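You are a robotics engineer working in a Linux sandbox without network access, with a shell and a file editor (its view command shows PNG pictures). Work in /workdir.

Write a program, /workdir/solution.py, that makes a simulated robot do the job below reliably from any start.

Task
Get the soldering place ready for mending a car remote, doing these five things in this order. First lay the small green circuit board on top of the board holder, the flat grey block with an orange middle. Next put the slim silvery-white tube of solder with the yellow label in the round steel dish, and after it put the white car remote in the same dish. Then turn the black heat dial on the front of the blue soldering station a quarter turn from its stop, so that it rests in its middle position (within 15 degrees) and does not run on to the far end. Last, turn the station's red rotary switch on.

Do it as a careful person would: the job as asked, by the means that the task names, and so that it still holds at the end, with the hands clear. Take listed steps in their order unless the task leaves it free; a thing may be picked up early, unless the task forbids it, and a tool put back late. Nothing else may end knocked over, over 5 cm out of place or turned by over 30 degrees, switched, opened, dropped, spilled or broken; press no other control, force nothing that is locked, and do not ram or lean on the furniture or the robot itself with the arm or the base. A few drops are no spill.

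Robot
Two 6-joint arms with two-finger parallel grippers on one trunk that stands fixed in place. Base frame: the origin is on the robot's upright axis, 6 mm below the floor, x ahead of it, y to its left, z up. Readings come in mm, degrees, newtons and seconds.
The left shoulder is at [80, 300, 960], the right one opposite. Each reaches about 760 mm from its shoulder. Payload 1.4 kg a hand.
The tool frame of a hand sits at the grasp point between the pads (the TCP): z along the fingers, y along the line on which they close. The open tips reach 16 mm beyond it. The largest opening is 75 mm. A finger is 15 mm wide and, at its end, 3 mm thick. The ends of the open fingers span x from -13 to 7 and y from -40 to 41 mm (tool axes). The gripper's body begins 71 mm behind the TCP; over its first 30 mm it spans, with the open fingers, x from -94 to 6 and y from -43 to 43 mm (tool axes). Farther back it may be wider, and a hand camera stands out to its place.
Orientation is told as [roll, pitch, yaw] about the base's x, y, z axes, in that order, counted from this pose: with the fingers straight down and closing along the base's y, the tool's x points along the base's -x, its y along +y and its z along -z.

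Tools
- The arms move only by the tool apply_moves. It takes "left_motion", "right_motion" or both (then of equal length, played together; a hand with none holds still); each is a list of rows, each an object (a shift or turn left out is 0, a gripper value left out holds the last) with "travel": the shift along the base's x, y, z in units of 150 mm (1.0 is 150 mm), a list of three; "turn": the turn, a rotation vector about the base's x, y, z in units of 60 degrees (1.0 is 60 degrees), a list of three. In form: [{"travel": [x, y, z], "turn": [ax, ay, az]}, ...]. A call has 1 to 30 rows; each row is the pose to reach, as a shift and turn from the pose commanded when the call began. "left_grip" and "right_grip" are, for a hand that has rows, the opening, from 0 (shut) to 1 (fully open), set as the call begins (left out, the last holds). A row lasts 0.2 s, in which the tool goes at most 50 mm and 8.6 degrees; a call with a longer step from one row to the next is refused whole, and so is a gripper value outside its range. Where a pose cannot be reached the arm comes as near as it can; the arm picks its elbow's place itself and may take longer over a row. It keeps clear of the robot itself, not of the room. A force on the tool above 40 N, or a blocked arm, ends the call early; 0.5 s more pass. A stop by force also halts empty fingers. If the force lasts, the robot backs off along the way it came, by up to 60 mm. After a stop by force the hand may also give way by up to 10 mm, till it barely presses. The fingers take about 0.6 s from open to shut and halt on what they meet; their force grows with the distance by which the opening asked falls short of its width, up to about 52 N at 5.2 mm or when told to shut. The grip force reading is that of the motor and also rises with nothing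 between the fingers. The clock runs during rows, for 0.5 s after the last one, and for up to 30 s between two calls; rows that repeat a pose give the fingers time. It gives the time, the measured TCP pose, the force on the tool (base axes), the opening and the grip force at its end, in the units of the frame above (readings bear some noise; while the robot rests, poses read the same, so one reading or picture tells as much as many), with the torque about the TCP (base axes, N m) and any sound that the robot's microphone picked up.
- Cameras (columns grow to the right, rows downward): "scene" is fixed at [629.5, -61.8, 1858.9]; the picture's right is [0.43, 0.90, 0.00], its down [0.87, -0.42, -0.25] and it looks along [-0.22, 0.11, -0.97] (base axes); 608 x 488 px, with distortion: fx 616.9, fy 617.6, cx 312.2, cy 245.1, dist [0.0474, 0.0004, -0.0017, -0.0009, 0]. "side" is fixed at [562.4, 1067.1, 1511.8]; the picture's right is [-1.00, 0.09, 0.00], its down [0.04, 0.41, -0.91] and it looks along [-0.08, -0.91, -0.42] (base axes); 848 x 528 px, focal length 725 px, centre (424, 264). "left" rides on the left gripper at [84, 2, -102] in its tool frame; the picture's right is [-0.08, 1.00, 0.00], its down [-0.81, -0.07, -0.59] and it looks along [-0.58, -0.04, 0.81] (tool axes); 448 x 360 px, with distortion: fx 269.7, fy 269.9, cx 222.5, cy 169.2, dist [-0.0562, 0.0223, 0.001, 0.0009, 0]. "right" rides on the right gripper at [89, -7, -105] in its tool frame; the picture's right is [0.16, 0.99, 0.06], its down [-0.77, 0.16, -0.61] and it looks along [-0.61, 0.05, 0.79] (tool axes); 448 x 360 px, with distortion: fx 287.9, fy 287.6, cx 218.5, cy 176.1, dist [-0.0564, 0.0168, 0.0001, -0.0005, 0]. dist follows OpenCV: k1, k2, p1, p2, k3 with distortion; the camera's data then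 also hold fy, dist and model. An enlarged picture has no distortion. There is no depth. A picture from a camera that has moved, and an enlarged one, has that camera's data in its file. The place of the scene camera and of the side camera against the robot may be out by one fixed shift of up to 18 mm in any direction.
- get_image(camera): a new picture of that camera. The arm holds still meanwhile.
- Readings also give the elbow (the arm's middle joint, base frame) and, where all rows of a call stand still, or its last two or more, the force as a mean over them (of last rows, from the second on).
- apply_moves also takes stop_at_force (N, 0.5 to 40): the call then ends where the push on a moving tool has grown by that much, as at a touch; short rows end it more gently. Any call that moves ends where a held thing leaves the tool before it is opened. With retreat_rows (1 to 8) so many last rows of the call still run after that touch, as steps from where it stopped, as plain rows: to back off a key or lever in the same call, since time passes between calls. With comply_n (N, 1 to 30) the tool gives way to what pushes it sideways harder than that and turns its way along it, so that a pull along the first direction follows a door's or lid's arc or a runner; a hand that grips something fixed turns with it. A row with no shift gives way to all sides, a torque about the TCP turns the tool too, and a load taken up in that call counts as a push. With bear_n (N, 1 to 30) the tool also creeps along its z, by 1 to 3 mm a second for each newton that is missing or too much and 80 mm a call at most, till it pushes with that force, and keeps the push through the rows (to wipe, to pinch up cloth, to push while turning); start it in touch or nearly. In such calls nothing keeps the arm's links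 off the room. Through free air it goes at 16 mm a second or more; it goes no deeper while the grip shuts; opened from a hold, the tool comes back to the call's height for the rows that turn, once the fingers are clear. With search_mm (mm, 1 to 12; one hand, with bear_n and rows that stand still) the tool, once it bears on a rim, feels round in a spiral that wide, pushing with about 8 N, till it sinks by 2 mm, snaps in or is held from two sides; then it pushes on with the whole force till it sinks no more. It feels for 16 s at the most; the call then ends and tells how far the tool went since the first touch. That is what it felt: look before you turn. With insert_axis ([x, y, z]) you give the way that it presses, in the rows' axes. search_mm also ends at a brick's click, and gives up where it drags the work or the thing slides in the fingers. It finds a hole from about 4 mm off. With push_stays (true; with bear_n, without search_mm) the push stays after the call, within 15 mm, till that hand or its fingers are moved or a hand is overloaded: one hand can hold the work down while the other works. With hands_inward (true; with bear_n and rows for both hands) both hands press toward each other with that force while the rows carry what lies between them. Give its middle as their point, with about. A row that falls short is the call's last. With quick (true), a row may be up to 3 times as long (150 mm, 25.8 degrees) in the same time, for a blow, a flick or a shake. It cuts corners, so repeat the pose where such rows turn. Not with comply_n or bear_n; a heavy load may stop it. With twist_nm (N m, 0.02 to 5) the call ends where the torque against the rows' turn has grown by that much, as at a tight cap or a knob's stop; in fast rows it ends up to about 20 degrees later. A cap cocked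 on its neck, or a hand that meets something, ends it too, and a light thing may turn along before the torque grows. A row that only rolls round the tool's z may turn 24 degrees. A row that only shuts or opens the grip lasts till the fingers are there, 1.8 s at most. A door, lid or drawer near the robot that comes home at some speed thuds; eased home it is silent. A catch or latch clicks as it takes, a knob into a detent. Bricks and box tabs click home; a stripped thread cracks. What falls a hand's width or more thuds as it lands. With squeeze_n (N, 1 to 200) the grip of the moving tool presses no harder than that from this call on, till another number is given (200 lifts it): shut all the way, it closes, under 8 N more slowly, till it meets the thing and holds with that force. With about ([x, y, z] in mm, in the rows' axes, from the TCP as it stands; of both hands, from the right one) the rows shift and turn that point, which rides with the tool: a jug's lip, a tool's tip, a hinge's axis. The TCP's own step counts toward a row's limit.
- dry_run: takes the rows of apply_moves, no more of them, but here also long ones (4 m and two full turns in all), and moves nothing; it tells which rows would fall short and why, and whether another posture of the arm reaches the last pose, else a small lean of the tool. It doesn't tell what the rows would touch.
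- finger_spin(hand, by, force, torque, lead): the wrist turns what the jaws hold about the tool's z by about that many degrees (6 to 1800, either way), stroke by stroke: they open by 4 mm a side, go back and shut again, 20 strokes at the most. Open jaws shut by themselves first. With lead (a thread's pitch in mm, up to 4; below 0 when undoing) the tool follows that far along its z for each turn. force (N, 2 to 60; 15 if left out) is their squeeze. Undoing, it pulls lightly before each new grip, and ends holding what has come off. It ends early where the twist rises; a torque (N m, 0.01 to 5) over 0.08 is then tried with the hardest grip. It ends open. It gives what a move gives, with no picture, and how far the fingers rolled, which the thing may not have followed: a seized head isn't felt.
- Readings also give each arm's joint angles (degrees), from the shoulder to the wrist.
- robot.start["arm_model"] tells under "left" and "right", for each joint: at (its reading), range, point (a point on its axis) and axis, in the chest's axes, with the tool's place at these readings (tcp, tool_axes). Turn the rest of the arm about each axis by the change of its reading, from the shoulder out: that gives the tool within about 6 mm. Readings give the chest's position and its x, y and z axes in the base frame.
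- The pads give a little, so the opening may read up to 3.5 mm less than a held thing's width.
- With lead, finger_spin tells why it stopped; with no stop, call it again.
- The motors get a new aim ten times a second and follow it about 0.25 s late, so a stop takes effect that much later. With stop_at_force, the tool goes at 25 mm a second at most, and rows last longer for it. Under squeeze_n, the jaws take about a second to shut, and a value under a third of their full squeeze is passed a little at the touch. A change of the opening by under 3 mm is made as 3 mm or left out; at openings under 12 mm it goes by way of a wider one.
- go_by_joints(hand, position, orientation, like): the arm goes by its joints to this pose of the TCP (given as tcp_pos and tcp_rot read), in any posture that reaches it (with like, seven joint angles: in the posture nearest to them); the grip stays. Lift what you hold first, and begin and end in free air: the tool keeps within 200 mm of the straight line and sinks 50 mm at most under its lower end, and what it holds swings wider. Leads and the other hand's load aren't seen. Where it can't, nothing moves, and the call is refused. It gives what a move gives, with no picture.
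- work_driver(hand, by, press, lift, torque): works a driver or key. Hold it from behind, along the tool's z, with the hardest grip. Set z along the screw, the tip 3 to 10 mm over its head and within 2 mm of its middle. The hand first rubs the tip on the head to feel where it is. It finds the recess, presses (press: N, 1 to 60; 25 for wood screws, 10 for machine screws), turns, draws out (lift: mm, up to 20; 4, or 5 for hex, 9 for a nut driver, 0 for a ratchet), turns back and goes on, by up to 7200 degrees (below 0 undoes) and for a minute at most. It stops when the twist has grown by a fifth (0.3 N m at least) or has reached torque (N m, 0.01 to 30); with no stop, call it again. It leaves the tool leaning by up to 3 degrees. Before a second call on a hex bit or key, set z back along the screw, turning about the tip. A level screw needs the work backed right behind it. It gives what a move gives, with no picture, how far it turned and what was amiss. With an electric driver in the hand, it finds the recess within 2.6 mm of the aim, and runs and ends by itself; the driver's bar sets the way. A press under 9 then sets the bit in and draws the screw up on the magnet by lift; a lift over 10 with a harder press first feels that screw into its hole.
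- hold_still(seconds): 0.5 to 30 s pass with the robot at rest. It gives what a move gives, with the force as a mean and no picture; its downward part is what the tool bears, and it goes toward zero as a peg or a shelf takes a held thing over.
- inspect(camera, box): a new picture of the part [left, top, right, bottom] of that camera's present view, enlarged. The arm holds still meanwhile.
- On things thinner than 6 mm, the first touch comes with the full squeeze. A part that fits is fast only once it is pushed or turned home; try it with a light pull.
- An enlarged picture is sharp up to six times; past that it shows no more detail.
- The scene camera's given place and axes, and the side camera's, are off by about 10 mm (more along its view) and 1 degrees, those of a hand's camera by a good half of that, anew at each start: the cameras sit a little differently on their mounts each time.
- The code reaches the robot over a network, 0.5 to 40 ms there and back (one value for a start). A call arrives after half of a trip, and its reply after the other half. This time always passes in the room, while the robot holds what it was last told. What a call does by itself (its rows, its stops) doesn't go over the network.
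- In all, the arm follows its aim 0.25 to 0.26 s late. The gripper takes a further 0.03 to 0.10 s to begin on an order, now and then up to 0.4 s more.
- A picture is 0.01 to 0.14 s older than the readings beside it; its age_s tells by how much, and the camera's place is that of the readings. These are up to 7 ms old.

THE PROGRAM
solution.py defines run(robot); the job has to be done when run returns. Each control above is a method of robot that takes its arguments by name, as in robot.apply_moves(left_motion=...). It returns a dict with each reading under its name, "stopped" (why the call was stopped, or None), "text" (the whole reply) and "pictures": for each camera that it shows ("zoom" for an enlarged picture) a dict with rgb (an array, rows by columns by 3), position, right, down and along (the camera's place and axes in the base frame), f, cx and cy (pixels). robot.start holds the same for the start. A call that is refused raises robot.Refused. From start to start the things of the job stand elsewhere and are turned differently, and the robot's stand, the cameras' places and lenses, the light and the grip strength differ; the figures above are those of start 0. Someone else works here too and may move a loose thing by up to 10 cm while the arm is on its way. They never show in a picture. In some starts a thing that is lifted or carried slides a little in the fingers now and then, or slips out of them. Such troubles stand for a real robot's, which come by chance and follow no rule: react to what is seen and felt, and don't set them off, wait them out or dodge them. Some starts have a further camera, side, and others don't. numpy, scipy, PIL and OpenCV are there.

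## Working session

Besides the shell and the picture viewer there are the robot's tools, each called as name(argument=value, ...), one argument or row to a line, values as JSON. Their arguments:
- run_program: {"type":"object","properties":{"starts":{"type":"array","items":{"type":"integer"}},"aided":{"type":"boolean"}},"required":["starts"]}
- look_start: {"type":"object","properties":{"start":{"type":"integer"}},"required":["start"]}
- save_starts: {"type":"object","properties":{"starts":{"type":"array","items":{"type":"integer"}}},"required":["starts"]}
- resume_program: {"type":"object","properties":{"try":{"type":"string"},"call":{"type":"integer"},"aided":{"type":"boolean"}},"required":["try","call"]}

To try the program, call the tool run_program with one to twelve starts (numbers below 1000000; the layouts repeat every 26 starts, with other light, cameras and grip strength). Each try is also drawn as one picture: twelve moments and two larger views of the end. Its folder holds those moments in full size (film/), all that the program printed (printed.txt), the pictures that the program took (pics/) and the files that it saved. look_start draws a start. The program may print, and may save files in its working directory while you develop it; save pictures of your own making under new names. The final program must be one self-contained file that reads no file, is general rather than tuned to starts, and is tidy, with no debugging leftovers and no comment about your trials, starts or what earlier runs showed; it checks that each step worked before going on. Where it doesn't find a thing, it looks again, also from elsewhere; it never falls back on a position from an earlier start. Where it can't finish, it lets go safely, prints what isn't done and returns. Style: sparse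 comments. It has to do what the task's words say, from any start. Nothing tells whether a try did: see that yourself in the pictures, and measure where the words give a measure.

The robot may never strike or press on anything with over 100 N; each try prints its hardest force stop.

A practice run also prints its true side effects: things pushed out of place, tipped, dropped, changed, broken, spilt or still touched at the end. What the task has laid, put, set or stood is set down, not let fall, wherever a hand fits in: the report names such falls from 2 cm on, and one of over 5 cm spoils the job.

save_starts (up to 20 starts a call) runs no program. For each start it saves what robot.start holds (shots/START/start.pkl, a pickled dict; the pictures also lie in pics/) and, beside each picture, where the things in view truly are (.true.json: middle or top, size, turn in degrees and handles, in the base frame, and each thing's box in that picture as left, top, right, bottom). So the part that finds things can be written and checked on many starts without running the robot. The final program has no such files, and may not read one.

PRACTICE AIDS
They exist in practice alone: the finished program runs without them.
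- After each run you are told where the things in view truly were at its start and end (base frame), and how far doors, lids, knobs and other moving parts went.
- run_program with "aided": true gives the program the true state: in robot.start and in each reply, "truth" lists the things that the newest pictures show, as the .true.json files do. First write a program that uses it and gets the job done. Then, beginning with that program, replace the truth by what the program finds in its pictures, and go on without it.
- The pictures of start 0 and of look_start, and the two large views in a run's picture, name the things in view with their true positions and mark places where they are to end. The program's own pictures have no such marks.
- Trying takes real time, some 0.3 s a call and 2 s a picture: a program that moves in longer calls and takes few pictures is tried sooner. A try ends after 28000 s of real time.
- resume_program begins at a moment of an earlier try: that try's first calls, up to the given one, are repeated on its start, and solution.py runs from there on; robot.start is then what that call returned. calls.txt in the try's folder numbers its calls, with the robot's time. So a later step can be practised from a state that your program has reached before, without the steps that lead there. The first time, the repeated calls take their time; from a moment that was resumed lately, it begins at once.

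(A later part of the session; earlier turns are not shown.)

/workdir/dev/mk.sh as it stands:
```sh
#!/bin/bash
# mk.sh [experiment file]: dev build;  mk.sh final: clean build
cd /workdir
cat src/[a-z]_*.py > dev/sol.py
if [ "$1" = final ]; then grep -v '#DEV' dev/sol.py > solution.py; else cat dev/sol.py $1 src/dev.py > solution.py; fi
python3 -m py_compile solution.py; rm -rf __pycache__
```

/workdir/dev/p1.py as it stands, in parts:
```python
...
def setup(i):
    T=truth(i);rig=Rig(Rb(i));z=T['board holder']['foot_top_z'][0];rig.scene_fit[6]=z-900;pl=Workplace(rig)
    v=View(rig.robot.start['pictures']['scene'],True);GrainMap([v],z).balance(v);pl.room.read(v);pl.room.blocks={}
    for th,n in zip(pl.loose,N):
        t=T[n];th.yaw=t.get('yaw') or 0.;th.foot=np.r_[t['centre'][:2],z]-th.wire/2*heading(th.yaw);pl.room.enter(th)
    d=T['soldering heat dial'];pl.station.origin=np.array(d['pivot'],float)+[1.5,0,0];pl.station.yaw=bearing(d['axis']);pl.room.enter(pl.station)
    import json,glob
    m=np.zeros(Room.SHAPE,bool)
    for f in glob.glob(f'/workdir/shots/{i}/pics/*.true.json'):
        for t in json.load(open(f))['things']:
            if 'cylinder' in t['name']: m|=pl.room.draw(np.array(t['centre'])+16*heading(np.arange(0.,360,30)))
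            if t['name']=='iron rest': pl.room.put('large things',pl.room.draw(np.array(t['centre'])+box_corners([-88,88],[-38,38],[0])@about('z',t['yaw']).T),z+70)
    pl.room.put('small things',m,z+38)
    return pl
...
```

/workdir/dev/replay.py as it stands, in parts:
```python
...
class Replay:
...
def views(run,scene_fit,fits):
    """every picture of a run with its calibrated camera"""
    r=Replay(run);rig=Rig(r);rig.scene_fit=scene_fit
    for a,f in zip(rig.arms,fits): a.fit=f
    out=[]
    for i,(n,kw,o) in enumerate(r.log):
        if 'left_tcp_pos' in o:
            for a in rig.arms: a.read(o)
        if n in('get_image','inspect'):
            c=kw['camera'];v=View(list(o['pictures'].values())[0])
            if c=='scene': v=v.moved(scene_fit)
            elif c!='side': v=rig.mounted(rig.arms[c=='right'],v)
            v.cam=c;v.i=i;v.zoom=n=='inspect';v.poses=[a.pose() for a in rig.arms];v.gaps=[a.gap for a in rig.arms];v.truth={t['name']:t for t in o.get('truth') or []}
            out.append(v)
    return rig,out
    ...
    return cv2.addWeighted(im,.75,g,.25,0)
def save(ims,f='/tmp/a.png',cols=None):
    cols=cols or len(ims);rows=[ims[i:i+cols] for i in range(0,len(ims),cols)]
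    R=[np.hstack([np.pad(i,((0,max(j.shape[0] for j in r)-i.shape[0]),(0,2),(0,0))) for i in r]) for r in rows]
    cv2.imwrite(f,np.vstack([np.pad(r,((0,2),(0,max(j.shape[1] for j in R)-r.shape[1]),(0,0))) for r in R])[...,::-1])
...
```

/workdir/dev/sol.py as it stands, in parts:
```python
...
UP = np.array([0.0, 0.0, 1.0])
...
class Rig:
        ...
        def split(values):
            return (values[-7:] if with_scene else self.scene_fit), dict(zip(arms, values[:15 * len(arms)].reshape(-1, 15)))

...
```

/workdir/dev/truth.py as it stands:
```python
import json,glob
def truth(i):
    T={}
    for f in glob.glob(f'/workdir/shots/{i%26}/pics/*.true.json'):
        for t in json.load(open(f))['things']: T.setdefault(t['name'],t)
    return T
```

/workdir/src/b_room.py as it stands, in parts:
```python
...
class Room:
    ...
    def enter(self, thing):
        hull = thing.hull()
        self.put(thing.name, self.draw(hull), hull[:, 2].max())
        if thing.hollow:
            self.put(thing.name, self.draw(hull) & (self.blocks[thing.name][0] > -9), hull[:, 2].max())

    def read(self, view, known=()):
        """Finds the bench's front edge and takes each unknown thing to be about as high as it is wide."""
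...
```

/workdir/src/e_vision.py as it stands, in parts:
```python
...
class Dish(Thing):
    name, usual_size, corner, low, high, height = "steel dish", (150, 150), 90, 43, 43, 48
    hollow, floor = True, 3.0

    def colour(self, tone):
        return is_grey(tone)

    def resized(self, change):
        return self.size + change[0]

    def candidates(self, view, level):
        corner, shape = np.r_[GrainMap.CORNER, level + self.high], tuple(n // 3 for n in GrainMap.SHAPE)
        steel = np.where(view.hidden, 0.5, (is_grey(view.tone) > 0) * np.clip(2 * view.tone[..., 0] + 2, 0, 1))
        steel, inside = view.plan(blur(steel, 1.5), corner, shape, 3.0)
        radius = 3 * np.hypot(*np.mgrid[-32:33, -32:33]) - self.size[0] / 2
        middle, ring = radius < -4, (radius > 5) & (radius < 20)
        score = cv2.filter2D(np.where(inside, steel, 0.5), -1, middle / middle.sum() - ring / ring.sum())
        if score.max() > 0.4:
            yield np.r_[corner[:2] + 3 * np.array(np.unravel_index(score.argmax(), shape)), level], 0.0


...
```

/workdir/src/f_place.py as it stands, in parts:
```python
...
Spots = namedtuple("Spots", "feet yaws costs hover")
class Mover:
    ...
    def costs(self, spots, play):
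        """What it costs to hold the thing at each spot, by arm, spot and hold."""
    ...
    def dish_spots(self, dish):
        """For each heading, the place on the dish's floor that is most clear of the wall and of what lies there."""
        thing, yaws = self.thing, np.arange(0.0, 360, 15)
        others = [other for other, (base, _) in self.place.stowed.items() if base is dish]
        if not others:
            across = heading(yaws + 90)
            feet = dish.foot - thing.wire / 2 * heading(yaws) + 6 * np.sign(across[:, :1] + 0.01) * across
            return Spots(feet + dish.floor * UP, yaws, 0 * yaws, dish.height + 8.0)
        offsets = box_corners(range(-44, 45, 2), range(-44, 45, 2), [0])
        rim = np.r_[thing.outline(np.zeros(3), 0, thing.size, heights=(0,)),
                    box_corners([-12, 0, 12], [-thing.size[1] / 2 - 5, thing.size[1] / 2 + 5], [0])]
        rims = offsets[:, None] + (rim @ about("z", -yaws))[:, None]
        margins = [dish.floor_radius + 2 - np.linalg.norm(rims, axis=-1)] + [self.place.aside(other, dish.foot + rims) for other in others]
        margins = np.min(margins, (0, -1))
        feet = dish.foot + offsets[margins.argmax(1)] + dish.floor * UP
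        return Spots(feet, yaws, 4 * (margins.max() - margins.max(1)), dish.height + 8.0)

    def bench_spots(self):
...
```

```bash
cd /workdir && sed -i 's/    hollow, floor = True, 3.0/    hollow, floor, floor_radius = True, 3.0, 61.0/' src/e_vision.py && dev/mk.sh dev/e6.py; cd dev; python3 p1.py $(seq 0 25) | sed 's/plan //;s/circuit //;s/solder //;s/car //;s/ None//;s/cost //;s/turned //;s/array//g;s/, costs.*//' | tr '\n' '|' | sed 's/==/\n/g' | tr -s ' '
```

```text
 0|board right 8.0 0.0 z [ 0.5 0. -0.87]|tube left 17.0 180.0 z [-0.67 0.1 -0.74]|remote left 25.0 0.0 z [ 0.41 -0.1 -0.91]| t 0.4|
 1|board right 0.0 180.0 z [ 0. 0. -1.]| relay 12.0 direct 78.0|tube right 12.0 0.0 z [ 0.59 0. -0.81] Spots(feet=([[440., 60., 894.]]), yaws=([0.])|tube left 3.0 0.0 z [ 0.21 0. -0.98]|remote left 20.0 0.0 z [ 0.31 -0.1 -0.95]| t 0.7|
 2|board right 0.0 180.0 z [ 0. 0. -1.]|tube right 26.0 180.0 z [-0.74 0.09 -0.66]|remote left 33.0 180.0 z [-0.41 -0.1 -0.91]| t 0.3|
 3|board right 35.0 270.0 z [-0. -0.67 -0.74]|tube left 20.0 180.0 z [-0.74 -0.09 -0.66]|remote left 48.0 180.0 z [-0.5 0. -0.87]| t 0.3|
 4|board right 23.0 270.0 z [-0. -0.21 -0.98]| relay 15.0 direct 179.0|tube right 15.0 0.0 z [ 0.31 0. -0.95] Spots(feet=([[420., -80., 904.]]), yaws=([90.])|tube left 11.0 180.0 z [-0.67 0. -0.74]| relay 168.0 direct 165.0|remote left 165.0 180.0 z [-0.67 0.08 -0.74]| t 0.6|
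 5|board right 0.0 0.0 z [ 0. 0. -1.]|tube right 13.0 0.0 z [ 0.59 0. -0.81]|remote left 21.0 180.0 z [-0.21 -0.1 -0.97]| t 0.4|
 6|board right 4.0 0.0 z [ 0.31 0. -0.95]|tube right 6.0 0.0 z [ 0.41 0. -0.91]|remote right 31.0 0.0 z [ 0.5 0.09 -0.86]| t 0.3|
 7|board right 7.0 180.0 z [-0.41 0. -0.91]| relay 22.0 direct 411.0|tube right 22.0 180.0 z [-0.59 0. -0.81] Spots(feet=([[ 500., -120., 895.]]), yaws=([150.])|tube left 11.0 180.0 z [-0.67 0. -0.74]| relay 79.0 direct 114.0|remote left 79.0 180.0 z [-0.5 0. -0.87] Spots(feet=([[500., 0., 895.]]), yaws=([180.])| relay 79.0 direct 72.0|remote left 72.0 180.0 z [-0.41 0.1 -0.91]| t 0.7|
 8|board right 0.0 0.0 z [ 0. 0. -1.]|tube left 4.0 0.0 z [ 0.31 0. -0.95]|remote left 70.0 0.0 z [ 0.5 0.09 -0.86]| t 0.3|
 9|board right 6.0 0.0 z [ 0.41 0. -0.91]| relay 49.0 direct 330.0|tube right 49.0 0.0 z [ 0.1 0.27 -0.96] Spots(feet=([[ 520., -100., 891.]]), yaws=([330.])|tube left 27.0 0.0 z [ 0.67 0. -0.74]| relay 230.0 direct 227.0|remote left 227.0 180.0 z [-0.74 0. -0.67]| t 0.5|
 10|board right 30.0 90.0 z [ 0. 0.67 -0.74]| relay 58.0 direct 171.0|tube left 58.0 0.0 z [ 0.74 0.09 -0.66] Spots(feet=([[520., 0., 908.]]), yaws=([0.])|tube left 24.0 0.0 z [ 0.59 -0.11 -0.8 ]| relay 169.0 direct 165.0|remote left 165.0 0.0 z [ 0.67 0.08 -0.74]| t 0.5|
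 11|board right 6.0 0.0 z [ 0.41 0. -0.91]|tube left 20.0 0.0 z [ 0.1 0.27 -0.96]|remote left 58.0 180.0 z [-0.31 -0.1 -0.95]| t 0.3|
 12|board right 24.0 90.0 z [ 0. 0.31 -0.95]|tube right 24.0 0.0 z [ 0.41 0.25 -0.88]|remote left 65.0 0.0 z [ 0.67 -0.08 -0.74]| t 0.3|
 13|board right 29.0 270.0 z [-0. -0.59 -0.81]|tube left 8.0 0.0 z [ 0.5 0. -0.87]|remote left 25.0 180.0 z [-0.41 0.1 -0.91]| t 0.3|
 14|board right 3.0 0.0 z [ 0.21 0. -0.98]|tube right 15.0 180.0 z [-0.74 0. -0.67]|remote left 57.0 0.0 z [ 0.59 0. -0.81]| t 0.3|
 15|board right 4.0 0.0 z [ 0.31 0. -0.95]| relay 81.0 direct 345.0|tube right 81.0 180.0 z [ 0. 0.53 -0.85] Spots(feet=([[540., -40., 906.]]), yaws=([300.])|tube left 24.0 0.0 z [ 0.59 0.11 -0.8 ]|remote left 31.0 0.0 z [ 0.41 -0.1 -0.91]| t 0.4|
 16|board right 35.0 270.0 z [-0. -0.67 -0.74]|tube left 38.0 0.0 z [ 0.21 -0.4 -0.89]|remote left 27.0 180.0 z [-0.41 -0.1 -0.91]| t 0.3|
 17|board right 3.0 180.0 z [-0.21 0. -0.98]| relay 16.0 direct 76.0|tube right 16.0 180.0 z [-0.41 0. -0.91] Spots(feet=([[420., -20., 905.]]), yaws=([150.])|tube left 10.0 180.0 z [-0.67 0. -0.74]| relay 104.0 direct 104.0|remote left 104.0 0.0 z [ 0.59 -0.08 -0.8 ]| t 0.6|
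 18|board right 9.0 0.0 z [ 0.59 0. -0.81]|tube left 16.0 0.0 z [ 0.59 0. -0.81]| relay 80.0 direct 76.0|remote left 76.0 180.0 z [-0.59 0.08 -0.8 ]| t 0.3|
 19|board right 30.0 0.0 z [ 0.74 0. -0.67]|tube left 30.0 0.0 z [ 0.67 0. -0.74]|remote left 38.0 0.0 z [ 0.5 0.09 -0.86]| t 0.3|
 20|board right 4.0 0.0 z [ 0.31 0. -0.95]|tube left 10.0 180.0 z [-0.67 0. -0.74]|remote left 19.0 180.0 z [-0.31 0.1 -0.95]| t 0.3|
 21|board right 23.0 90.0 z [ 0. 0.21 -0.98]|tube left 27.0 0.0 z [ 0.67 0. -0.74]| relay 202.0 direct 197.0|remote left 197.0 180.0 z [-0.67 0.08 -0.74]| t 0.3|
 22|board right 9.0 180.0 z [-0.59 0. -0.81]|tube left 6.0 0.0 z [ 0.41 0. -0.91]|remote left 24.0 180.0 z [-0.41 0.1 -0.91]| t 0.3|
 23|board right 7.0 0.0 z [-0.31 0. -0.95]|tube left 9.0 180.0 z [-0.59 0. -0.81]| relay 75.0 direct 75.0|remote left 75.0 0.0 z [ 0.5 -0.09 -0.86]| t 0.3|
 24|board right 4.0 0.0 z [ 0.31 0. -0.95]|tube right 17.0 180.0 z [-0.74 0. -0.67]|remote left 52.0 0.0 z [ 0.5 -0.09 -0.86]| t 0.3|
 25|board right 3.0 180.0 z [-0.21 0. -0.98]|tube left 6.0 180.0 z [-0.41 0. -0.91]|remote left 24.0 180.0 z [-0.41 0.1 -0.91]| t 0.4|
```

```bash
cd /workdir && python3 - <<'E'
p='src/f_place.py';s=open(p).read()
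s=s.replace("+ 6 * np.sign(across[:, :1] + 0.01) * across","+ 12 * np.sign(across[:, :1] + 0.01) * across")
s=s.replace('''"""For each heading, the place on the dish's floor that is most clear of the wall and of what lies there."""''','''"""Places on the dish's floor that are clear of its wall and of what lies there."""''')
s=s.replace("range(-44, 45, 2), range(-44, 45, 2), [0])","range(-44, 45, 4), range(-44, 45, 4), [0, 9])")
s=s.replace('''        margins = np.min(margins, (0, -1))
        feet = dish.foot + offsets[margins.argmax(1)] + dish.floor * UP
        return Spots(feet, yaws, 4 * (margins.max() - margins.max(1)), dish.height + 8.0)
''','''        costs = 2.5 * offsets[:, 2] - 4 * np.min(margins, (0, -1))
        yaw, offset = np.unravel_index(np.argsort(costs, None)[:240], costs.shape)
        return Spots(dish.foot + offsets[offset] + dish.floor * UP, yaws[yaw], costs[yaw, offset] - costs.min(), dish.height + 10.0)
''').replace("0 * yaws, dish.height + 8.0)","0 * yaws, dish.height + 10.0)")
open(p,'w').write(s)
p='src/e_vision.py';s=open(p).read()
s=s.replace('(150, 150), 90, 43, 43, 48','(150, 150), 90, 43, 43, 46')
open(p,'w').write(s)
p='src/b_room.py';s=open(p).read()
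s=s.replace("[0] > -9)","[0] > -7)")
open(p,'w').write(s)
E
dev/mk.sh dev/e6.py; cd dev; python3 p1.py $(seq 0 25) | grep -v 'board\|tube' | sed 's/plan //;s/circuit //;s/solder //;s/car //;s/ None//;s/cost //;s/turned //;s/array//g;s/, costs.*//' | tr '\n' '|' | sed 's/==/\n/g' | tr -s ' '
```

```text
 0|remote left 12.0 0.0 z [ 0.41 -0.1 -0.91]| t 0.5|
 1|remote left 25.0 0.0 z [ 0.31 0. -0.95]| t 0.5|
 2|remote left 19.0 180.0 z [-0.5 -0.09 -0.86]| t 0.5|
 3|remote left 37.0 180.0 z [-0.67 0. -0.74]| t 0.3|
 4| relay 15.0 direct 84.0|remote left 31.0 180.0 z [-0.67 0.08 -0.74]| t 0.5|
 5|remote left 9.0 180.0 z [-0.31 -0.1 -0.95]| t 0.6|
 6|remote right 21.0 0.0 z [ 0.5 0.09 -0.86]| t 0.6|
 7| relay 22.0 direct 283.0|remote left 24.0 180.0 z [-0.5 0. -0.87]| t 0.5|
 8|remote left 16.0 0.0 z [ 0.41 0. -0.91]| t 0.4|
 9| relay 46.0 direct 216.0|remote left 46.0 180.0 z [-0.74 0.07 -0.67]| t 0.5|
 10| relay 50.0 direct 108.0|remote left 33.0 0.0 z [ 0.67 -0.08 -0.74]| t 0.4|
 11|remote left 32.0 180.0 z [-0.41 0. -0.91]| t 0.4|
 12|remote right 27.0 0.0 z [ 0.59 0. -0.81]| t 0.4|
 13|remote left 13.0 180.0 z [-0.41 0.1 -0.91]| t 0.4|
 14|remote left 32.0 0.0 z [ 0.59 0. -0.81]| t 0.4|
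 15| relay 74.0 direct 221.0|remote left 13.0 0.0 z [ 0.41 -0.1 -0.91]| t 0.6|
 16|remote left 16.0 180.0 z [-0.41 -0.1 -0.91]| t 0.5|
 17| relay 80.0 direct 80.0|remote left 80.0 0.0 z [ 0.74 -0.07 -0.67]| t 0.4|
 18|remote left 25.0 180.0 z [-0.59 0.08 -0.8 ]| t 0.4|
 19|remote left 21.0 0.0 z [ 0.5 0.09 -0.86]| t 0.4|
 20|remote left 11.0 180.0 z [-0.41 0.1 -0.91]| t 0.9|
 21|remote left 47.0 180.0 z [-0.67 0.08 -0.74]| t 0.3|
 22|remote left 11.0 180.0 z [-0.41 0.1 -0.91]| t 0.4|
 23|remote left 24.0 0.0 z [ 0.59 -0.08 -0.8 ]| t 0.3|
 24|remote left 21.0 0.0 z [ 0.41 0. -0.91]| t 0.5|
 25|remote left 13.0 180.0 z [-0.41 0.1 -0.91]| t 0.5|
```

run_program(
  starts=[0,9],
  aided=true,
)

```text
start 0: the program ran to its end; ended at 187 s after 113 calls; force stops 0; side effects: none; picture: runs/011_start0/film.png
truly, at the start (base frame, mm): remote circuit board middle [496.0, -139.0, 907.0], turned 94.0 degrees; board holder middle [462.0, -231.0, 917.0], turned -39.0 degrees; solder dispenser middle [492.0, -69.0, 914.0], turned -175.0 degrees; steel parts dish middle [526.0, 208.0, 927.0], turned -172.0 degrees; car remote middle [455.0, 69.0, 913.0], turned 43.0 degrees; soldering heat dial middle [741.0, 95.0, 936.0], turned to 0.0 degrees (shut 0.0, open 180.0); soldering station switch middle [741.0, 37.0, 936.0], turned to 0.0 degrees (shut 0.0, open 90.0); grimy lock cylinder middle [433.0, 392.0, 922.0], turned 4.0 degrees; service bench pliers drawer middle [564.0, -325.0, 795.0], slid to 0.0 (shut 0.0, open 320.0); service bench drivers drawer middle [567.0, 420.0, 795.0], slid to 0.0 (shut 0.0, open 320.0); grimy lock cylinder middle [603.0, 353.0, 922.0], turned 16.0 degrees; ultrasonic start key middle [548.0, 538.0, 976.0],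 slid to -0.0 (shut 0.0, open 3.0); soldering iron lead middle [629.0, 85.0, 913.0]; iron rest middle [690.0, -173.0, 935.0], turned -90.0 degrees; soldering iron middle [690.0, -188.0, 955.0], turned -90.0 degrees
truly, at the end (base frame, mm): remote circuit board middle [458.0, -228.0, 929.0], turned -39.0 degrees; board holder middle [462.0, -231.0, 917.0], turned -39.0 degrees; solder dispenser middle [530.0, 219.0, 928.0], turned 165.0 degrees; steel parts dish middle [526.0, 208.0, 927.0], turned -173.0 degrees; car remote middle [517.0, 179.0, 927.0], turned -12.0 degrees; soldering heat dial middle [741.0, 95.0, 936.0], turned to 0.0 degrees (shut 0.0, open 180.0); soldering station switch middle [741.0, 37.0, 936.0], turned to 0.0 degrees (shut 0.0, open 90.0); grimy lock cylinder middle [433.0, 392.0, 922.0], turned 4.0 degrees; ultrasonic start key middle [548.0, 538.0, 976.0], slid to -0.0 (shut 0.0, open 3.0); grimy lock cylinder middle [603.0, 353.0, 922.0], turned 16.0 degrees
truly, parts that move: soldering heat dial turns from 0 (shut) to 180 (open) degrees: 0 at the start, 0 to 0 on the way, 0 at the end; soldering station switch turns from 0 (shut) to 90 (open) degrees: 0 at the start, 0 to 0 on the way, 0 at the end; service bench pliers drawer slides from 0 (shut) to 320 (open) mm: 0 at the start, 0 to 0 on the way, 0 at the end; service bench drivers drawer slides from 0 (shut) to 320 (open) mm: 0 at the start, 0 to 0 on the way, 0 at the end; ultrasonic start key slides from 0 (shut) to 3 (open) mm: -0 at the start, -0 to -0 on the way, -0 at the end; drill press guard turns from 0 (shut) to 110 (open) degrees: 0 at the start, 0 to 0 on the way, 0 at the end; ultrasonic cleaner lid turns from 0 (shut) to 95 (open) degrees: -0 at the start,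 -0 to -0 on the way, -0 at the end

start 9: the program ran to its end; ended at 279 s after 164 calls; force stops 0; side effects: none; picture: runs/011_start9/film.png
truly, at the start (base frame, mm): remote circuit board middle [451.0, -165.0, 893.0], turned 91.0 degrees; board holder middle [575.0, -315.0, 903.0], turned 161.0 degrees; solder dispenser middle [577.0, -129.0, 899.0], turned -69.0 degrees; steel parts dish middle [642.0, 84.0, 916.0], turned -12.0 degrees; car remote middle [448.0, -23.0, 898.0], turned 81.0 degrees; soldering heat dial middle [781.0, 29.0, 921.0], turned to 0.0 degrees (shut 0.0, open 180.0); soldering station switch middle [779.0, -29.0, 921.0], turned to 0.0 degrees (shut 0.0, open 90.0); grimy lock cylinder middle [513.0, 358.0, 907.0], turned 3.0 degrees; grimy lock cylinder middle [566.0, 294.0, 907.0], turned -20.0 degrees; service bench drivers drawer middle [617.0, 359.0, 781.0], slid to 0.0 (shut 0.0, open 320.0); service bench pliers drawer middle [592.0, -386.0, 781.0], slid to 0.0 (shut 0.0, open 320.0); soldering iron lead middle [657.0, 8.0, 898.0]; iron rest middle [722.0, -238.0, 920.0], turned -92.0 degrees; soldering iron middle [722.0, -253.0, 940.0], turned -92.0 degrees; ultrasonic cleaner lid middle [722.0, 533.0, 1046.0], turned to -0.0 degrees (shut 0.0, open 95.0)
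truly, at the end (base frame, mm): remote circuit board middle [570.0, -315.0, 914.0], turned -18.0 degrees; board holder middle [575.0, -315.0, 903.0], turned 161.0 degrees; solder dispenser middle [650.0, 88.0, 917.0], turned -14.0 degrees; steel parts dish middle [643.0, 84.0, 916.0], turned -12.0 degrees; car remote middle [448.0, -23.0, 898.0], turned 81.0 degrees; soldering heat dial middle [781.0, 29.0, 921.0], turned to 0.0 degrees (shut 0.0, open 180.0); soldering station switch middle [779.0, -29.0, 921.0], turned to 0.0 degrees (shut 0.0, open 90.0); grimy lock cylinder middle [513.0, 358.0, 907.0], turned 3.0 degrees; grimy lock cylinder middle [566.0, 294.0, 907.0], turned -20.0 degrees
truly, parts that move: soldering heat dial turns from 0 (shut) to 180 (open) degrees: 0 at the start, 0 to 0 on the way, 0 at the end; soldering station switch turns from 0 (shut) to 90 (open) degrees: 0 at the start, 0 to 0 on the way, 0 at the end; service bench drivers drawer slides from 0 (shut) to 320 (open) mm: 0 at the start, 0 to 0 on the way, 0 at the end; service bench pliers drawer slides from 0 (shut) to 320 (open) mm: 0 at the start, 0 to 0 on the way, 0 at the end; ultrasonic cleaner lid turns from 0 (shut) to 95 (open) degrees: -0 at the start, -0 to -0 on the way, -0 at the end; ultrasonic start key slides from 0 (shut) to 3 (open) mm: -0 at the start, -0 to -0 on the way, -0 at the end
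```

```bash
cd /workdir; ls runs; for r in 011_start0 011_start9; do echo == $r; grep -v '^$' runs/$r/printed.txt | sed -n '/^scene/,$p' | cut -c1-220 | tr -s ' '; done
```

```text
003_start5
004_start4
005_start4
006_start20
006_start5
007_start20
008_start20
009_start20
010_start20
011_start0
011_start9
== 011_start0
scene [ 8.51 -6.53 -18.8 -0.67 -0.18 -0.27 12.3 ] bench 912.2954530522051 [0.2, 0.1, -1.9, -1.3, -0.4, -0.4, 0.2, -0.2, 0.2, 0.8, -1.0, -3.6, 0.2, 0.0, -0.1] [-0.5, -0.2, -1.6, -1.1, -2.3, -3.1, 0.4, -0.1, 0.3, -2
checkpoint cal 41
 fit steel dish 0.97 [538.52 204.88 912.3 ] 2.38 [150. 150.] False
 fit board holder 0.99 [ 473.5 -229.15 912.3 ] 141.39 [55.47 39.07] False
 fit circuit board 0.97 [ 506.95 -138.57 912.3 ] 94.22 [44. 26.] False
 fit solder tube 0.95 [519.33 -67.8 912.3 ] 4.53 [80. 16.] False
 wire [0.01 0.83] -175
 fit car remote 0.95 [467.58 68.06 912.3 ] 43.2 [65. 34.] False
 truth circuit board err [10.9 0.4 6.3] 0.2
 truth board holder err [11.5 1.8 6.3] 0.4
plan circuit board right cost 11.0 turned 180.0 z [-0.67 0. -0.74] None
 match right False [ 0.85 0.83 10745. ] [-0.3 -3.1 1.3 -0.3 -0.2 -0.3]
 shift [ 0.1 -2. 0.4]
 fit circuit board 0.94 [ 506.47 -137.38 912.3 ] -85.79 [44. 26.] [-0.5 1.2 0. ]
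 settle [-0.7 2. 1.9]
 settle [ 0.1 -0.1 0.5]
 down [ 0. 0.1 -0.7]
 shut 25.0 [-1.1 -0.1 -0.6]
 carry cost 5.0
 match right False [ 0.86 0.78 14406. ] [-2.4 1.1 -1.1 -0.1 -0.2 -0. ]
 shift [-1.3 -0.6 0.1]
 fit board holder 0.96 [ 471.01 -228.05 912.3 ] -38.65 [55.47 39.07] [-2.5 1.1 0. ]
 settle [ 0.5 -0.8 0.8]
 set down [-0.6 -0.8 -2. ] 25.0
 truth circuit board err [13. -0.1 11.8] 0.4
 truth board holder err [9. 2.9 6.3] 0.3
 fit steel dish 0.97 [538.53 204.89 912.3 ] 2.38 [150. 150.] [0. 0. 0.]
 fit board holder 0.49 [ 473.49 -229.19 912.3 ] 141.35 [55.47 39.06] [ 2.5 -1.1 0. ]
 fit board holder 0.49 [ 473.47 -229.18 912.3 ] -38.62 [55.45 39.07] [ 2.5 -1.1 0. ]
 fit solder tube 0.95 [519.34 -67.79 912.3 ] 184.51 [80. 16.] [0. 0. 0.]
 wire [0.83 0.01] -175
 truth solder tube err [ 9.9 -0.3 6.3] -0.5
 truth steel dish err [12.5 -3.1 6.3] 
plan solder tube left cost 17.0 turned 180.0 z [-0.67 0.1 -0.74] None
 match left False [ 0.86 0.82 17214. ] [-0.7 2. -1.2 0.4 0.1 0.1]
 shift [-0.7 1.7 -0.5]
 fit solder tube 0.93 [522.95 -67.8 912.3 ] 184.5 [80. 16.] [ 3.6 -0. 0. ]
 settle [ 0.3 -0.7 0.2]
 down [-1.4 -0.6 -0.2]
 shut 15.2 [-0.5 -0.6 -1.1]
 carry cost 15.0
 match left False [ 0.8 0.7 5637. ] [-2.8 0.7 0.9 -0.2 0.2 -0.2]
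 shift [-2. 1.4 0.5]
 fit steel dish 0.96 [537.76 206.9 912.3 ] 1.71 [150. 150.] [-0.8 2. 0. ]
 settle [-0.4 0.2 -1. ]
 set down [3.2 0.4 8.1] 15.2
 truth solder tube err [11.2 -1.5 -4.7] 0.0
 truth steel dish err [11.8 -1.1 6.3] 
 fit steel dish 0.98 [538.53 204.92 912.3 ] 2.87 [150. 150.] [ 0.8 -2. 0. ]
 fit board holder 0.49 [ 473.49 -229.18 912.3 ] 141.35 [55.47 39.07] [ 2.5 -1.1 0. ]
 fit board holder 0.49 [ 473.47 -229.19 912.3 ] -38.66 [55.45 39.06] [ 2.5 -1.1 0. ]
 fit car remote 0.95 [467.56 68.06 912.3 ] 43.16 [65. 34.] [-0. 0. 0.]
 truth car remote err [12.6 -0.9 6.3] 0.2
 truth steel dish err [12.5 -3.1 6.3] 
plan car remote left cost 10.0 turned 0.0 z [ 0.31 -0.1 -0.95] None
 strayed [ 0.2 1.34 -1.9 0.61 0.73 0.54]
 match left False [ 0.85 0.82 19688. ] [ 0.7 0.3 0.2 0.2 -0.1 0.2]
 shift [0.5 0.6 0.6]
 fit car remote 0.99 [466.91 67.41 912.3 ] 43.08 [65. 34.] [-0.6 -0.7 0. ]
 settle [-0.1 0.6 0.8]
 down [-0.1 -0.9 1.1]
 shut 32.0 [-0.2 -0.8 -0.7]
 carry cost 6.0
 match left False [ 0.86 0.83 15955. ] [ 4.5 1. -1. 0.2 0.3 0.5]
 shift [ 2. 2. -0.9]
 fit steel dish 0.97 [535.42 204.23 912.3 ] 5.69 [150. 150.] [-3.1 -0.7 0. ]
 settle [-0.5 -0.8 -0.4]
 set down [0.3 0.8 8.3] 32.0
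 truth car remote err [12. -2.4 -4.7] -3.0
 truth steel dish err [ 9.4 -3.8 6.3] 
 fit steel dish 0.98 [538.53 204.95 912.3 ] 13.43 [150. 150.] [3.1 0.7 0. ]
 fit board holder 0.49 [ 473.47 -229.18 912.3 ] -38.65 [55.46 39.08] [ 2.5 -1.1 0. ]
 fit board holder 0.49 [ 473.48 -229.19 912.3 ] 141.34 [55.45 39.06] [ 2.5 -1.1 0. ]
checkpoint moved 113
cpu 28
== 011_start9
scene [ 2.15 -7.35 -27.42 0.07 -0.26 -1.53 -1.87] bench 898.1279152722217 [1.5, -0.5, -1.4, -0.5, 0.4, 0.2, 0.2, -0.1, 0.2, -4.9, -6.2, 1.6, -0.1, -0.2, -0.1] [-2.4, -0.0, -1.5, 3.4, -2.2, 2.2, 0.3, -0.0, 0.3, -2.
checkpoint cal 39
 fit steel dish 0.97 [643.56 69.54 898.13] 2.4 [150. 150.] False
 fit board holder 0.99 [ 565.84 -323.91 898.13] 159.69 [56.76 38.81] False
 fit circuit board 0.98 [ 447.12 -171.95 898.13] 89.05 [44. 26.] False
 fit solder tube 0.94 [ 567.03 -123.7 898.13] 109.48 [80. 16.] False
 wire [0.93 0.01] -71
 fit car remote 0.88 [447.74 -30.14 898.13] 78.65 [65. 34.] False
 truth circuit board err [-3.9 -6.9 7.1] -1.9
 truth board holder err [-9.2 -8.9 7.1] -1.3
plan circuit board right cost 6.0 turned 0.0 z [ 0.41 0. -0.91] None
 match right False [ 0.82 0.79 11360. ] [ 0.1 -4. 1.3 -0.2 0.2 -0.1]
 shift [-0. -2. 1.]
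 fit circuit board 0.0 [298.47 26.19 898.13] -11.59 [44. 26.] [-148.7 198.1 0. ]
 fit board holder 0.99 [ 565.86 -323.91 898.13] 159.72 [56.77 38.83] [ 0. -0. 0.]
 fit circuit board 0.98 [ 490.93 -236.28 898.13] 87.54 [44. 26.] [ 43.8 -64.3 0. ]
 truth circuit board err [-6.1 -7.3 7.1] -1.5
 truth board holder err [-9.1 -8.9 7.1] -1.3
plan circuit board right cost 6.0 turned 0.0 z [ 0.41 0. -0.91] None
 match right False [ 0.82 0.77 18321. ] [ 0.1 -2.4 0.7 0.1 0.2 -0.2]
 shift [ 0.1 -1.7 0.7]
 fit circuit board 0.92 [ 491.39 -236.09 898.13] 88.13 [44. 26.] [0.5 0.2 0. ]
 settle [-0.7 -0. -1.2]
 down [ 1.5 0.7 -0.3]
 shut 24.8 [ 0.1 0.7 -0.5]
 carry cost 3.0
 match right False [ 0.86 0.77 7180. ] [-1.1 3.5 -1. 0.6 -0.1 0.6]
 shift [-0.4 2. -0.3]
 fit board holder 0.97 [ 564.97 -325.81 898.13] -20.23 [56.77 38.83] [-0.9 -1.9 0. ]
 settle [0.4 0.9 2.8]
 settle [1. 0.5 1.1]
 set down [-1.1 -0.2 -2.7] 24.8
 truth circuit board err [ -5. -10.8 12.6] -2.3
 truth board holder err [-10. -10.8 7.1] -1.2
 fit steel dish 0.97 [643.56 69.54 898.13] 2.41 [150. 150.] [0. 0. 0.]
 fit board holder 0.99 [ 565.85 -323.93 898.13] -20.31 [56.73 38.81] [0.9 1.9 0. ]
 fit solder tube 0.94 [ 567.01 -123.69 898.13] 109.44 [80. 16.] [-0. 0. 0.]
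 wire [0.94 0.01] -71
 truth solder tube err [ -3.7 -11. 7.1] -1.6
 truth steel dish err [ 1.6 -14.5 11.1] 
 relay 43.0 direct 219.0
plan solder tube right cost 43.0 turned 0.0 z [ 0. 0.28 -0.96] Spots(feet=array([[ 500. , -120. , 898.13]]), yaws=array([330.]), costs=array([0.]), hover=25.0)
 match right False [ 0.85 0.78 20297. ] [ 0.1 -0.2 0.9 -0.2 0.3 -0. ]
 shift [-0.3 -0.4 0.6]
 fit solder tube 0.93 [ 567.61 -124.03 898.13] -70.49 [80. 16.] [ 0.6 -0.3 0. ]
 settle [-0.8 -0.5 -1.8]
 settle [1.9 0.9 0.9]
 down [0.6 1. 0.9]
 shut 15.2 [-1. 1. 0.5]
 carry cost 9.0
 settle [0.2 0.9 1.7]
 settle [1.2 0.5 0.1]
 set down [-0.6 0. 0.7] 15.2
 fit steel dish 0.97 [643.55 69.53 898.13] 2.41 [150. 150.] [-0. -0. 0.]
 fit board holder 0.99 [ 565.85 -323.92 898.13] -20.31 [56.73 38.84] [0. 0. 0.]
 fit solder tube 0.93 [ 498.93 -120.22 898.13] 330.06 [80. 16.] [-1.1 -0.2 0. ]
 wire [0.74 0.01] -30
 truth solder tube err [-2.6 -8.4 7.1] -1.9
 truth steel dish err [ 1.6 -14.5 11.1] 
plan solder tube left cost 24.0 turned 0.0 z [ 0.67 0. -0.74] None
 match left False [ 0.82 0.77 16683. ] [-1.5 3.6 -1.9 0.2 0.1 -0.1]
 shift [-1.3 2. -0.8]
 fit solder tube 0.95 [ 501.39 -122.25 898.13] 330.27 [80. 16.] [ 2.5 -2. 0. ]
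 settle [-0.2 -2.5 1.6]
 settle [-0.1 1.8 1.7]
 down [-0.8 -0.5 -0.9]
 shut 15.2 [-0.6 -0.9 -0.4]
 carry cost 18.0
 match left False [ 0.89 0.79 7805. ] [-0.9 -2.4 1.1 -0. 0. 0.1]
 shift [-1.8 -0.2 0.2]
 fit steel dish 0.86 [647.98 63.59 898.13] -3.93 [150. 150.] [ 4.4 -5.9 0. ]
 settle [-2.6 0.5 -9.6]
 settle [-4.5 1.6 -8.6]
 set down [ 6.2 -3.2 15.4] 15.2
 travel lift 11.0 clear 37.0
 truth solder tube err [-1.1 -9.6 -4.9] -1.0
 truth steel dish err [ 5. -20.4 11.1] 
 fit steel dish 0.97 [644.18 69.38 898.13] -8.93 [150. 150.] [-3.8 5.8 0. ]
 fit board holder 0.99 [ 565.85 -323.9 898.13] 159.68 [56.76 38.83] [-0. 0. 0.]
 fit car remote 0.88 [447.74 -30.15 898.13] 78.65 [65. 34.] [ 0. -0. 0.]
 truth car remote err [-0.3 -7.1 7.1] -2.4
 truth steel dish err [ 1.2 -14.6 11.1] 
plan car remote left cost 41.0 turned 180.0 z [-0.74 0.07 -0.67] None
 match left False [ 0.76 0.77 5527. ] [-0.2 4.1 0.7 0.3 -0.1 0.5]
 shift [0.4 2. 0.1]
 fit car remote 0.55 [405.42 3.54 898.13] 145.77 [65. 34.] [-42.3 33.7 0. ]
 fit steel dish 0.97 [644.19 69.38 898.13] 2.3 [150. 150.] [0. 0. 0.]
 fit board holder 0.99 [ 565.86 -323.94 898.13] 159.71 [56.76 38.82] [ 0. -0. 0.]
 fit car remote 0.88 [447.74 -30.14 898.13] 78.66 [65. 34.] [-0. 0. 0.]
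 truth car remote err [-0.3 -7.1 7.1] -2.3
 truth steel dish err [ 1.2 -14.6 11.1] 
plan car remote left cost 41.0 turned 180.0 z [-0.74 0.07 -0.67] None
 match left False [ 0.76 0.76 5809. ] [-0.4 3.3 -0.5 0. -0. 0.4]
 shift [ 0.2 2. -0.4]
 fit car remote 0.57 [402.78 5.64 898.13] 152.94 [65. 34.] [-45. 35.8 0. ]
 fit steel dish 0.97 [644.2 69.39 898.13] 13.54 [150. 150.] [0. 0. 0.]
 fit board holder 0.99 [ 565.84 -323.92 898.13] 159.71 [56.77 38.85] [-0. 0. 0.]
 fit car remote 0.88 [447.73 -30.16 898.13] 78.66 [65. 34.] [-0. -0. 0.]
 truth car remote err [-0.3 -7.2 7.1] -2.3
 truth steel dish err [ 1.2 -14.6 11.1] 
plan car remote left cost 41.0 turned 180.0 z [-0.74 0.07 -0.67] None
 match left False [ 0.77 0.77 5635. ] [-0.4 2.6 -0.2 0.1 -0.1 0.3]
 shift [ 0. 2. -0.2]
 fit car remote 0.57 [402.75 5.82 898.13] 154.7 [65. 34.] [-45. 36. 0.]
 fit steel dish 0.97 [644.18 69.38 898.13] 2.29 [150. 150.] [-0. -0. 0.]
 fit board holder 0.99 [ 565.86 -323.92 898.13] -20.32 [56.76 38.84] [0. 0. 0.]
 fit car remote 0.88 [447.74 -30.15 898.13] 78.65 [65. 34.] [0. 0. 0.]
 truth car remote err [-0.3 -7.1 7.1] -2.4
 truth steel dish err [ 1.2 -14.6 11.1] 
plan car remote left cost 41.0 turned 180.0 z [-0.74 0.07 -0.67] None
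 match left False [ 0.76 0.79 5754. ] [-0.6 2.1 0.2 0.1 -0.2 0.3]
 shift [-0.1 1.6 -0.2]
 fit car remote 0.54 [404.17 4.42 898.13] 146.83 [65. 34.] [-43.6 34.6 0. ]
 fit steel dish 0.97 [644.18 69.38 898.13] 2.29 [150. 150.] [0. 0. 0.]
 fit board holder 0.99 [ 565.85 -323.92 898.13] -20.33 [56.75 38.83] [-0. -0. 0.]
checkpoint moved 164
cpu 35
```

View /workdir/runs/011_start0/film.png

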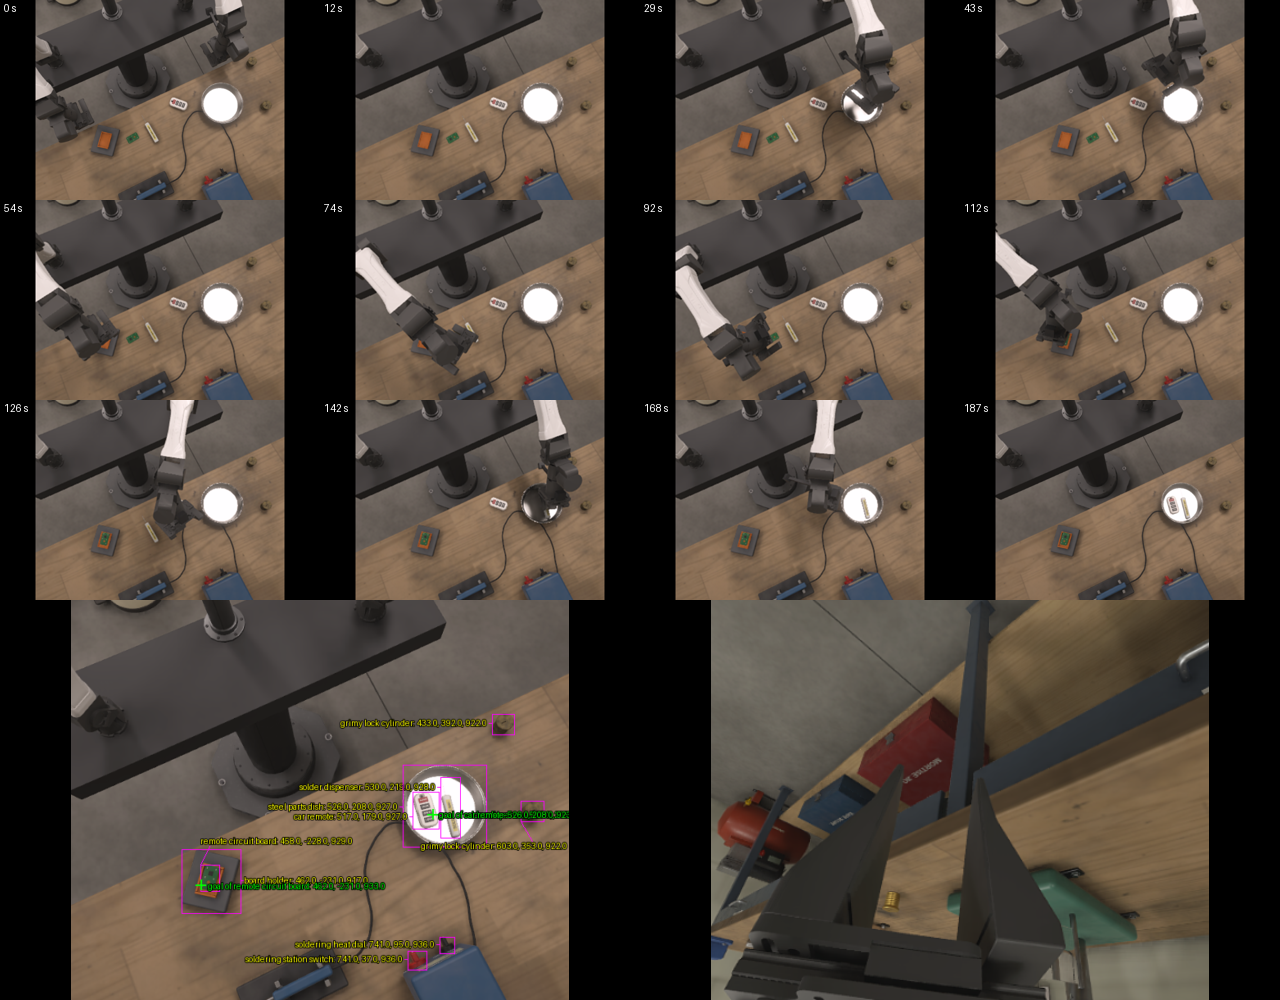

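```bash
cd /workdir; ls runs/011_start0/pics/*.png | xargs -n1 basename | tr '\n' ' '; echo; ls runs/011_start9/pics/*.png | xargs -n1 basename | tr '\n' ' '; cat > dev/pics.py <<'E'
from replay import *
import sys
ims=[]
for a in sys.argv[3:]:
    run,ids=a.split(':');log=Replay(run).log
    if '-' in ids: lo,hi=map(int,ids.split('-'));ids=[i for i in range(lo,min(hi+1,len(log))) if log[i][0] in('inspect','get_image')]
    else: ids=map(int,ids.split(','))
    for i in ids:
        im=list(log[i][2]['pictures'].values())[0]['rgb'];w=int(sys.argv[2]);im=cv2.resize(np.array(im,np.uint8),(w,w*im.shape[0]//im.shape[1]),interpolation=cv2.INTER_AREA)
        cv2.putText(im,f'{run[-4:]}:{i}',(2,12),0,.45,(0,255,255));ims.append(im)
save(ims,'/tmp/a.png',int(sys.argv[1]))
E
cd dev; python3 - <<'E'
from replay import *
for r in('011_start0','011_start9'):
    print([(i,kw['camera'][0]+('z' if n=='inspect' and kw['box'][2]-kw['box'][0]<500 else '')) for i,(n,kw,o) in enumerate(Replay(r).log) if n in('inspect','get_image') and i>40])
E
```

```text
000_left.png 000_right.png 000_scene.png 000_side.png 009_zoom.png 010_zoom.png 011_zoom.png 012_zoom.png 013_zoom.png 016_left.png 019_left.png 024_left.png 027_left.png 029_left.png 032_left.png 038_right.png 041_right.png 044_right.png 046_right.png 049_right.png 051_right.png 055_zoom.png 056_zoom.png 057_zoom.png 058_zoom.png 059_zoom.png 060_zoom.png 063_right.png 072_right.png 082_zoom.png 083_zoom.png 084_zoom.png 085_zoom.png 086_zoom.png 087_zoom.png 091_left.png 098_left.png 108_zoom.png 109_zoom.png 110_zoom.png 111_zoom.png 112_zoom.png 113_zoom.png 118_left.png 125_left.png 134_zoom.png 135_zoom.png 136_zoom.png 137_zoom.png 138_zoom.png 
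000_left.png 000_right.png 000_scene.png 000_side.png 009_zoom.png 010_zoom.png 011_zoom.png 012_zoom.png 013_zoom.png 016_left.png 019_left.png 022_left.png 024_left.png 027_left.png 029_left.png 035_right.png 038_right.png 041_right.png 043_right.png 046_right.png 048_right.png 052_zoom.png 053_zoom.png 054_zoom.png 055_zoom.png 056_zoom.png 057_zoom.png 060_right.png 067_zoom.png 068_zoom.png 069_zoom.png 072_right.png 080_right.png 092_zoom.png 093_zoom.png 094_zoom.png 095_zoom.png 096_zoom.png 099_right.png 118_zoom.png 119_zoom.png 120_zoom.png 121_zoom.png 125_left.png 134_left.png 147_zoom.png 148_zoom.png 149_zoom.png 150_zoom.png 151_zoom.png 153_left.png 160_zoom.png 161_zoom.png 162_zoom.png 163_zoom.png 166_left.png 171_zoom.png 172_zoom.png 173_zoom.png 174_zoom.png 177_left.png 182_zoom.png 183_zoom.png 184_zoom.png 185_zoom.png 188_left.png 193_zoom.png 194_zoom.png 195_zoom.png [(42, 's'), (43, 'sz'), (44, 'sz'), (45, 'sz'), (46, 'sz'), (47, 'sz'), (49, 'r'), (56, 'r'), (64, 'sz'), (65, 's'), (66, 'sz'), (67, 'sz'), (68, 'sz'), (69, 'sz'), (72, 'l'), (78, 'l'), (86, 'sz'), (87, 's'), (88, 'sz'), (89, 'sz'), (90, 'sz'), (91, 'sz'), (95, 'l'), (101, 'l'), (109, 'sz'), (110, 's'), (111, 'sz'), (112, 'sz'), (113, 'sz')]
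[(41, 'sz'), (42, 'sz'), (43, 'sz'), (44, 'sz'), (45, 'sz'), (47, 'r'), (53, 's'), (54, 'sz'), (55, 'sz'), (57, 'r'), (63, 'r'), (73, 'sz'), (74, 's'), (75, 'sz'), (76, 'sz'), (77, 'sz'), (79, 'r'), (95, 's'), (96, 'sz'), (97, 'sz'), (98, 'sz'), (101, 'l'), (109, 'l'), (120, 'sz'), (121, 's'), (122, 'sz'), (123, 'sz'), (124, 'sz'), (126, 'l'), (132, 's'), (133, 'sz'), (134, 'sz'), (135, 'sz'), (137, 'l'), (142, 's'), (143, 'sz'), (144, 'sz'), (145, 'sz'), (147, 'l'), (152, 's'), (153, 'sz'), (154, 'sz'), (155, 'sz'), (157, 'l'), (162, 's'), (163, 'sz'), (164, 'sz')]
```

```bash
cd /workdir/dev; python3 pics.py 4 400 011_start0:49,56,64,78,86,101,109 011_start9:63,73,109,120,126
```

```text
(no output)
```

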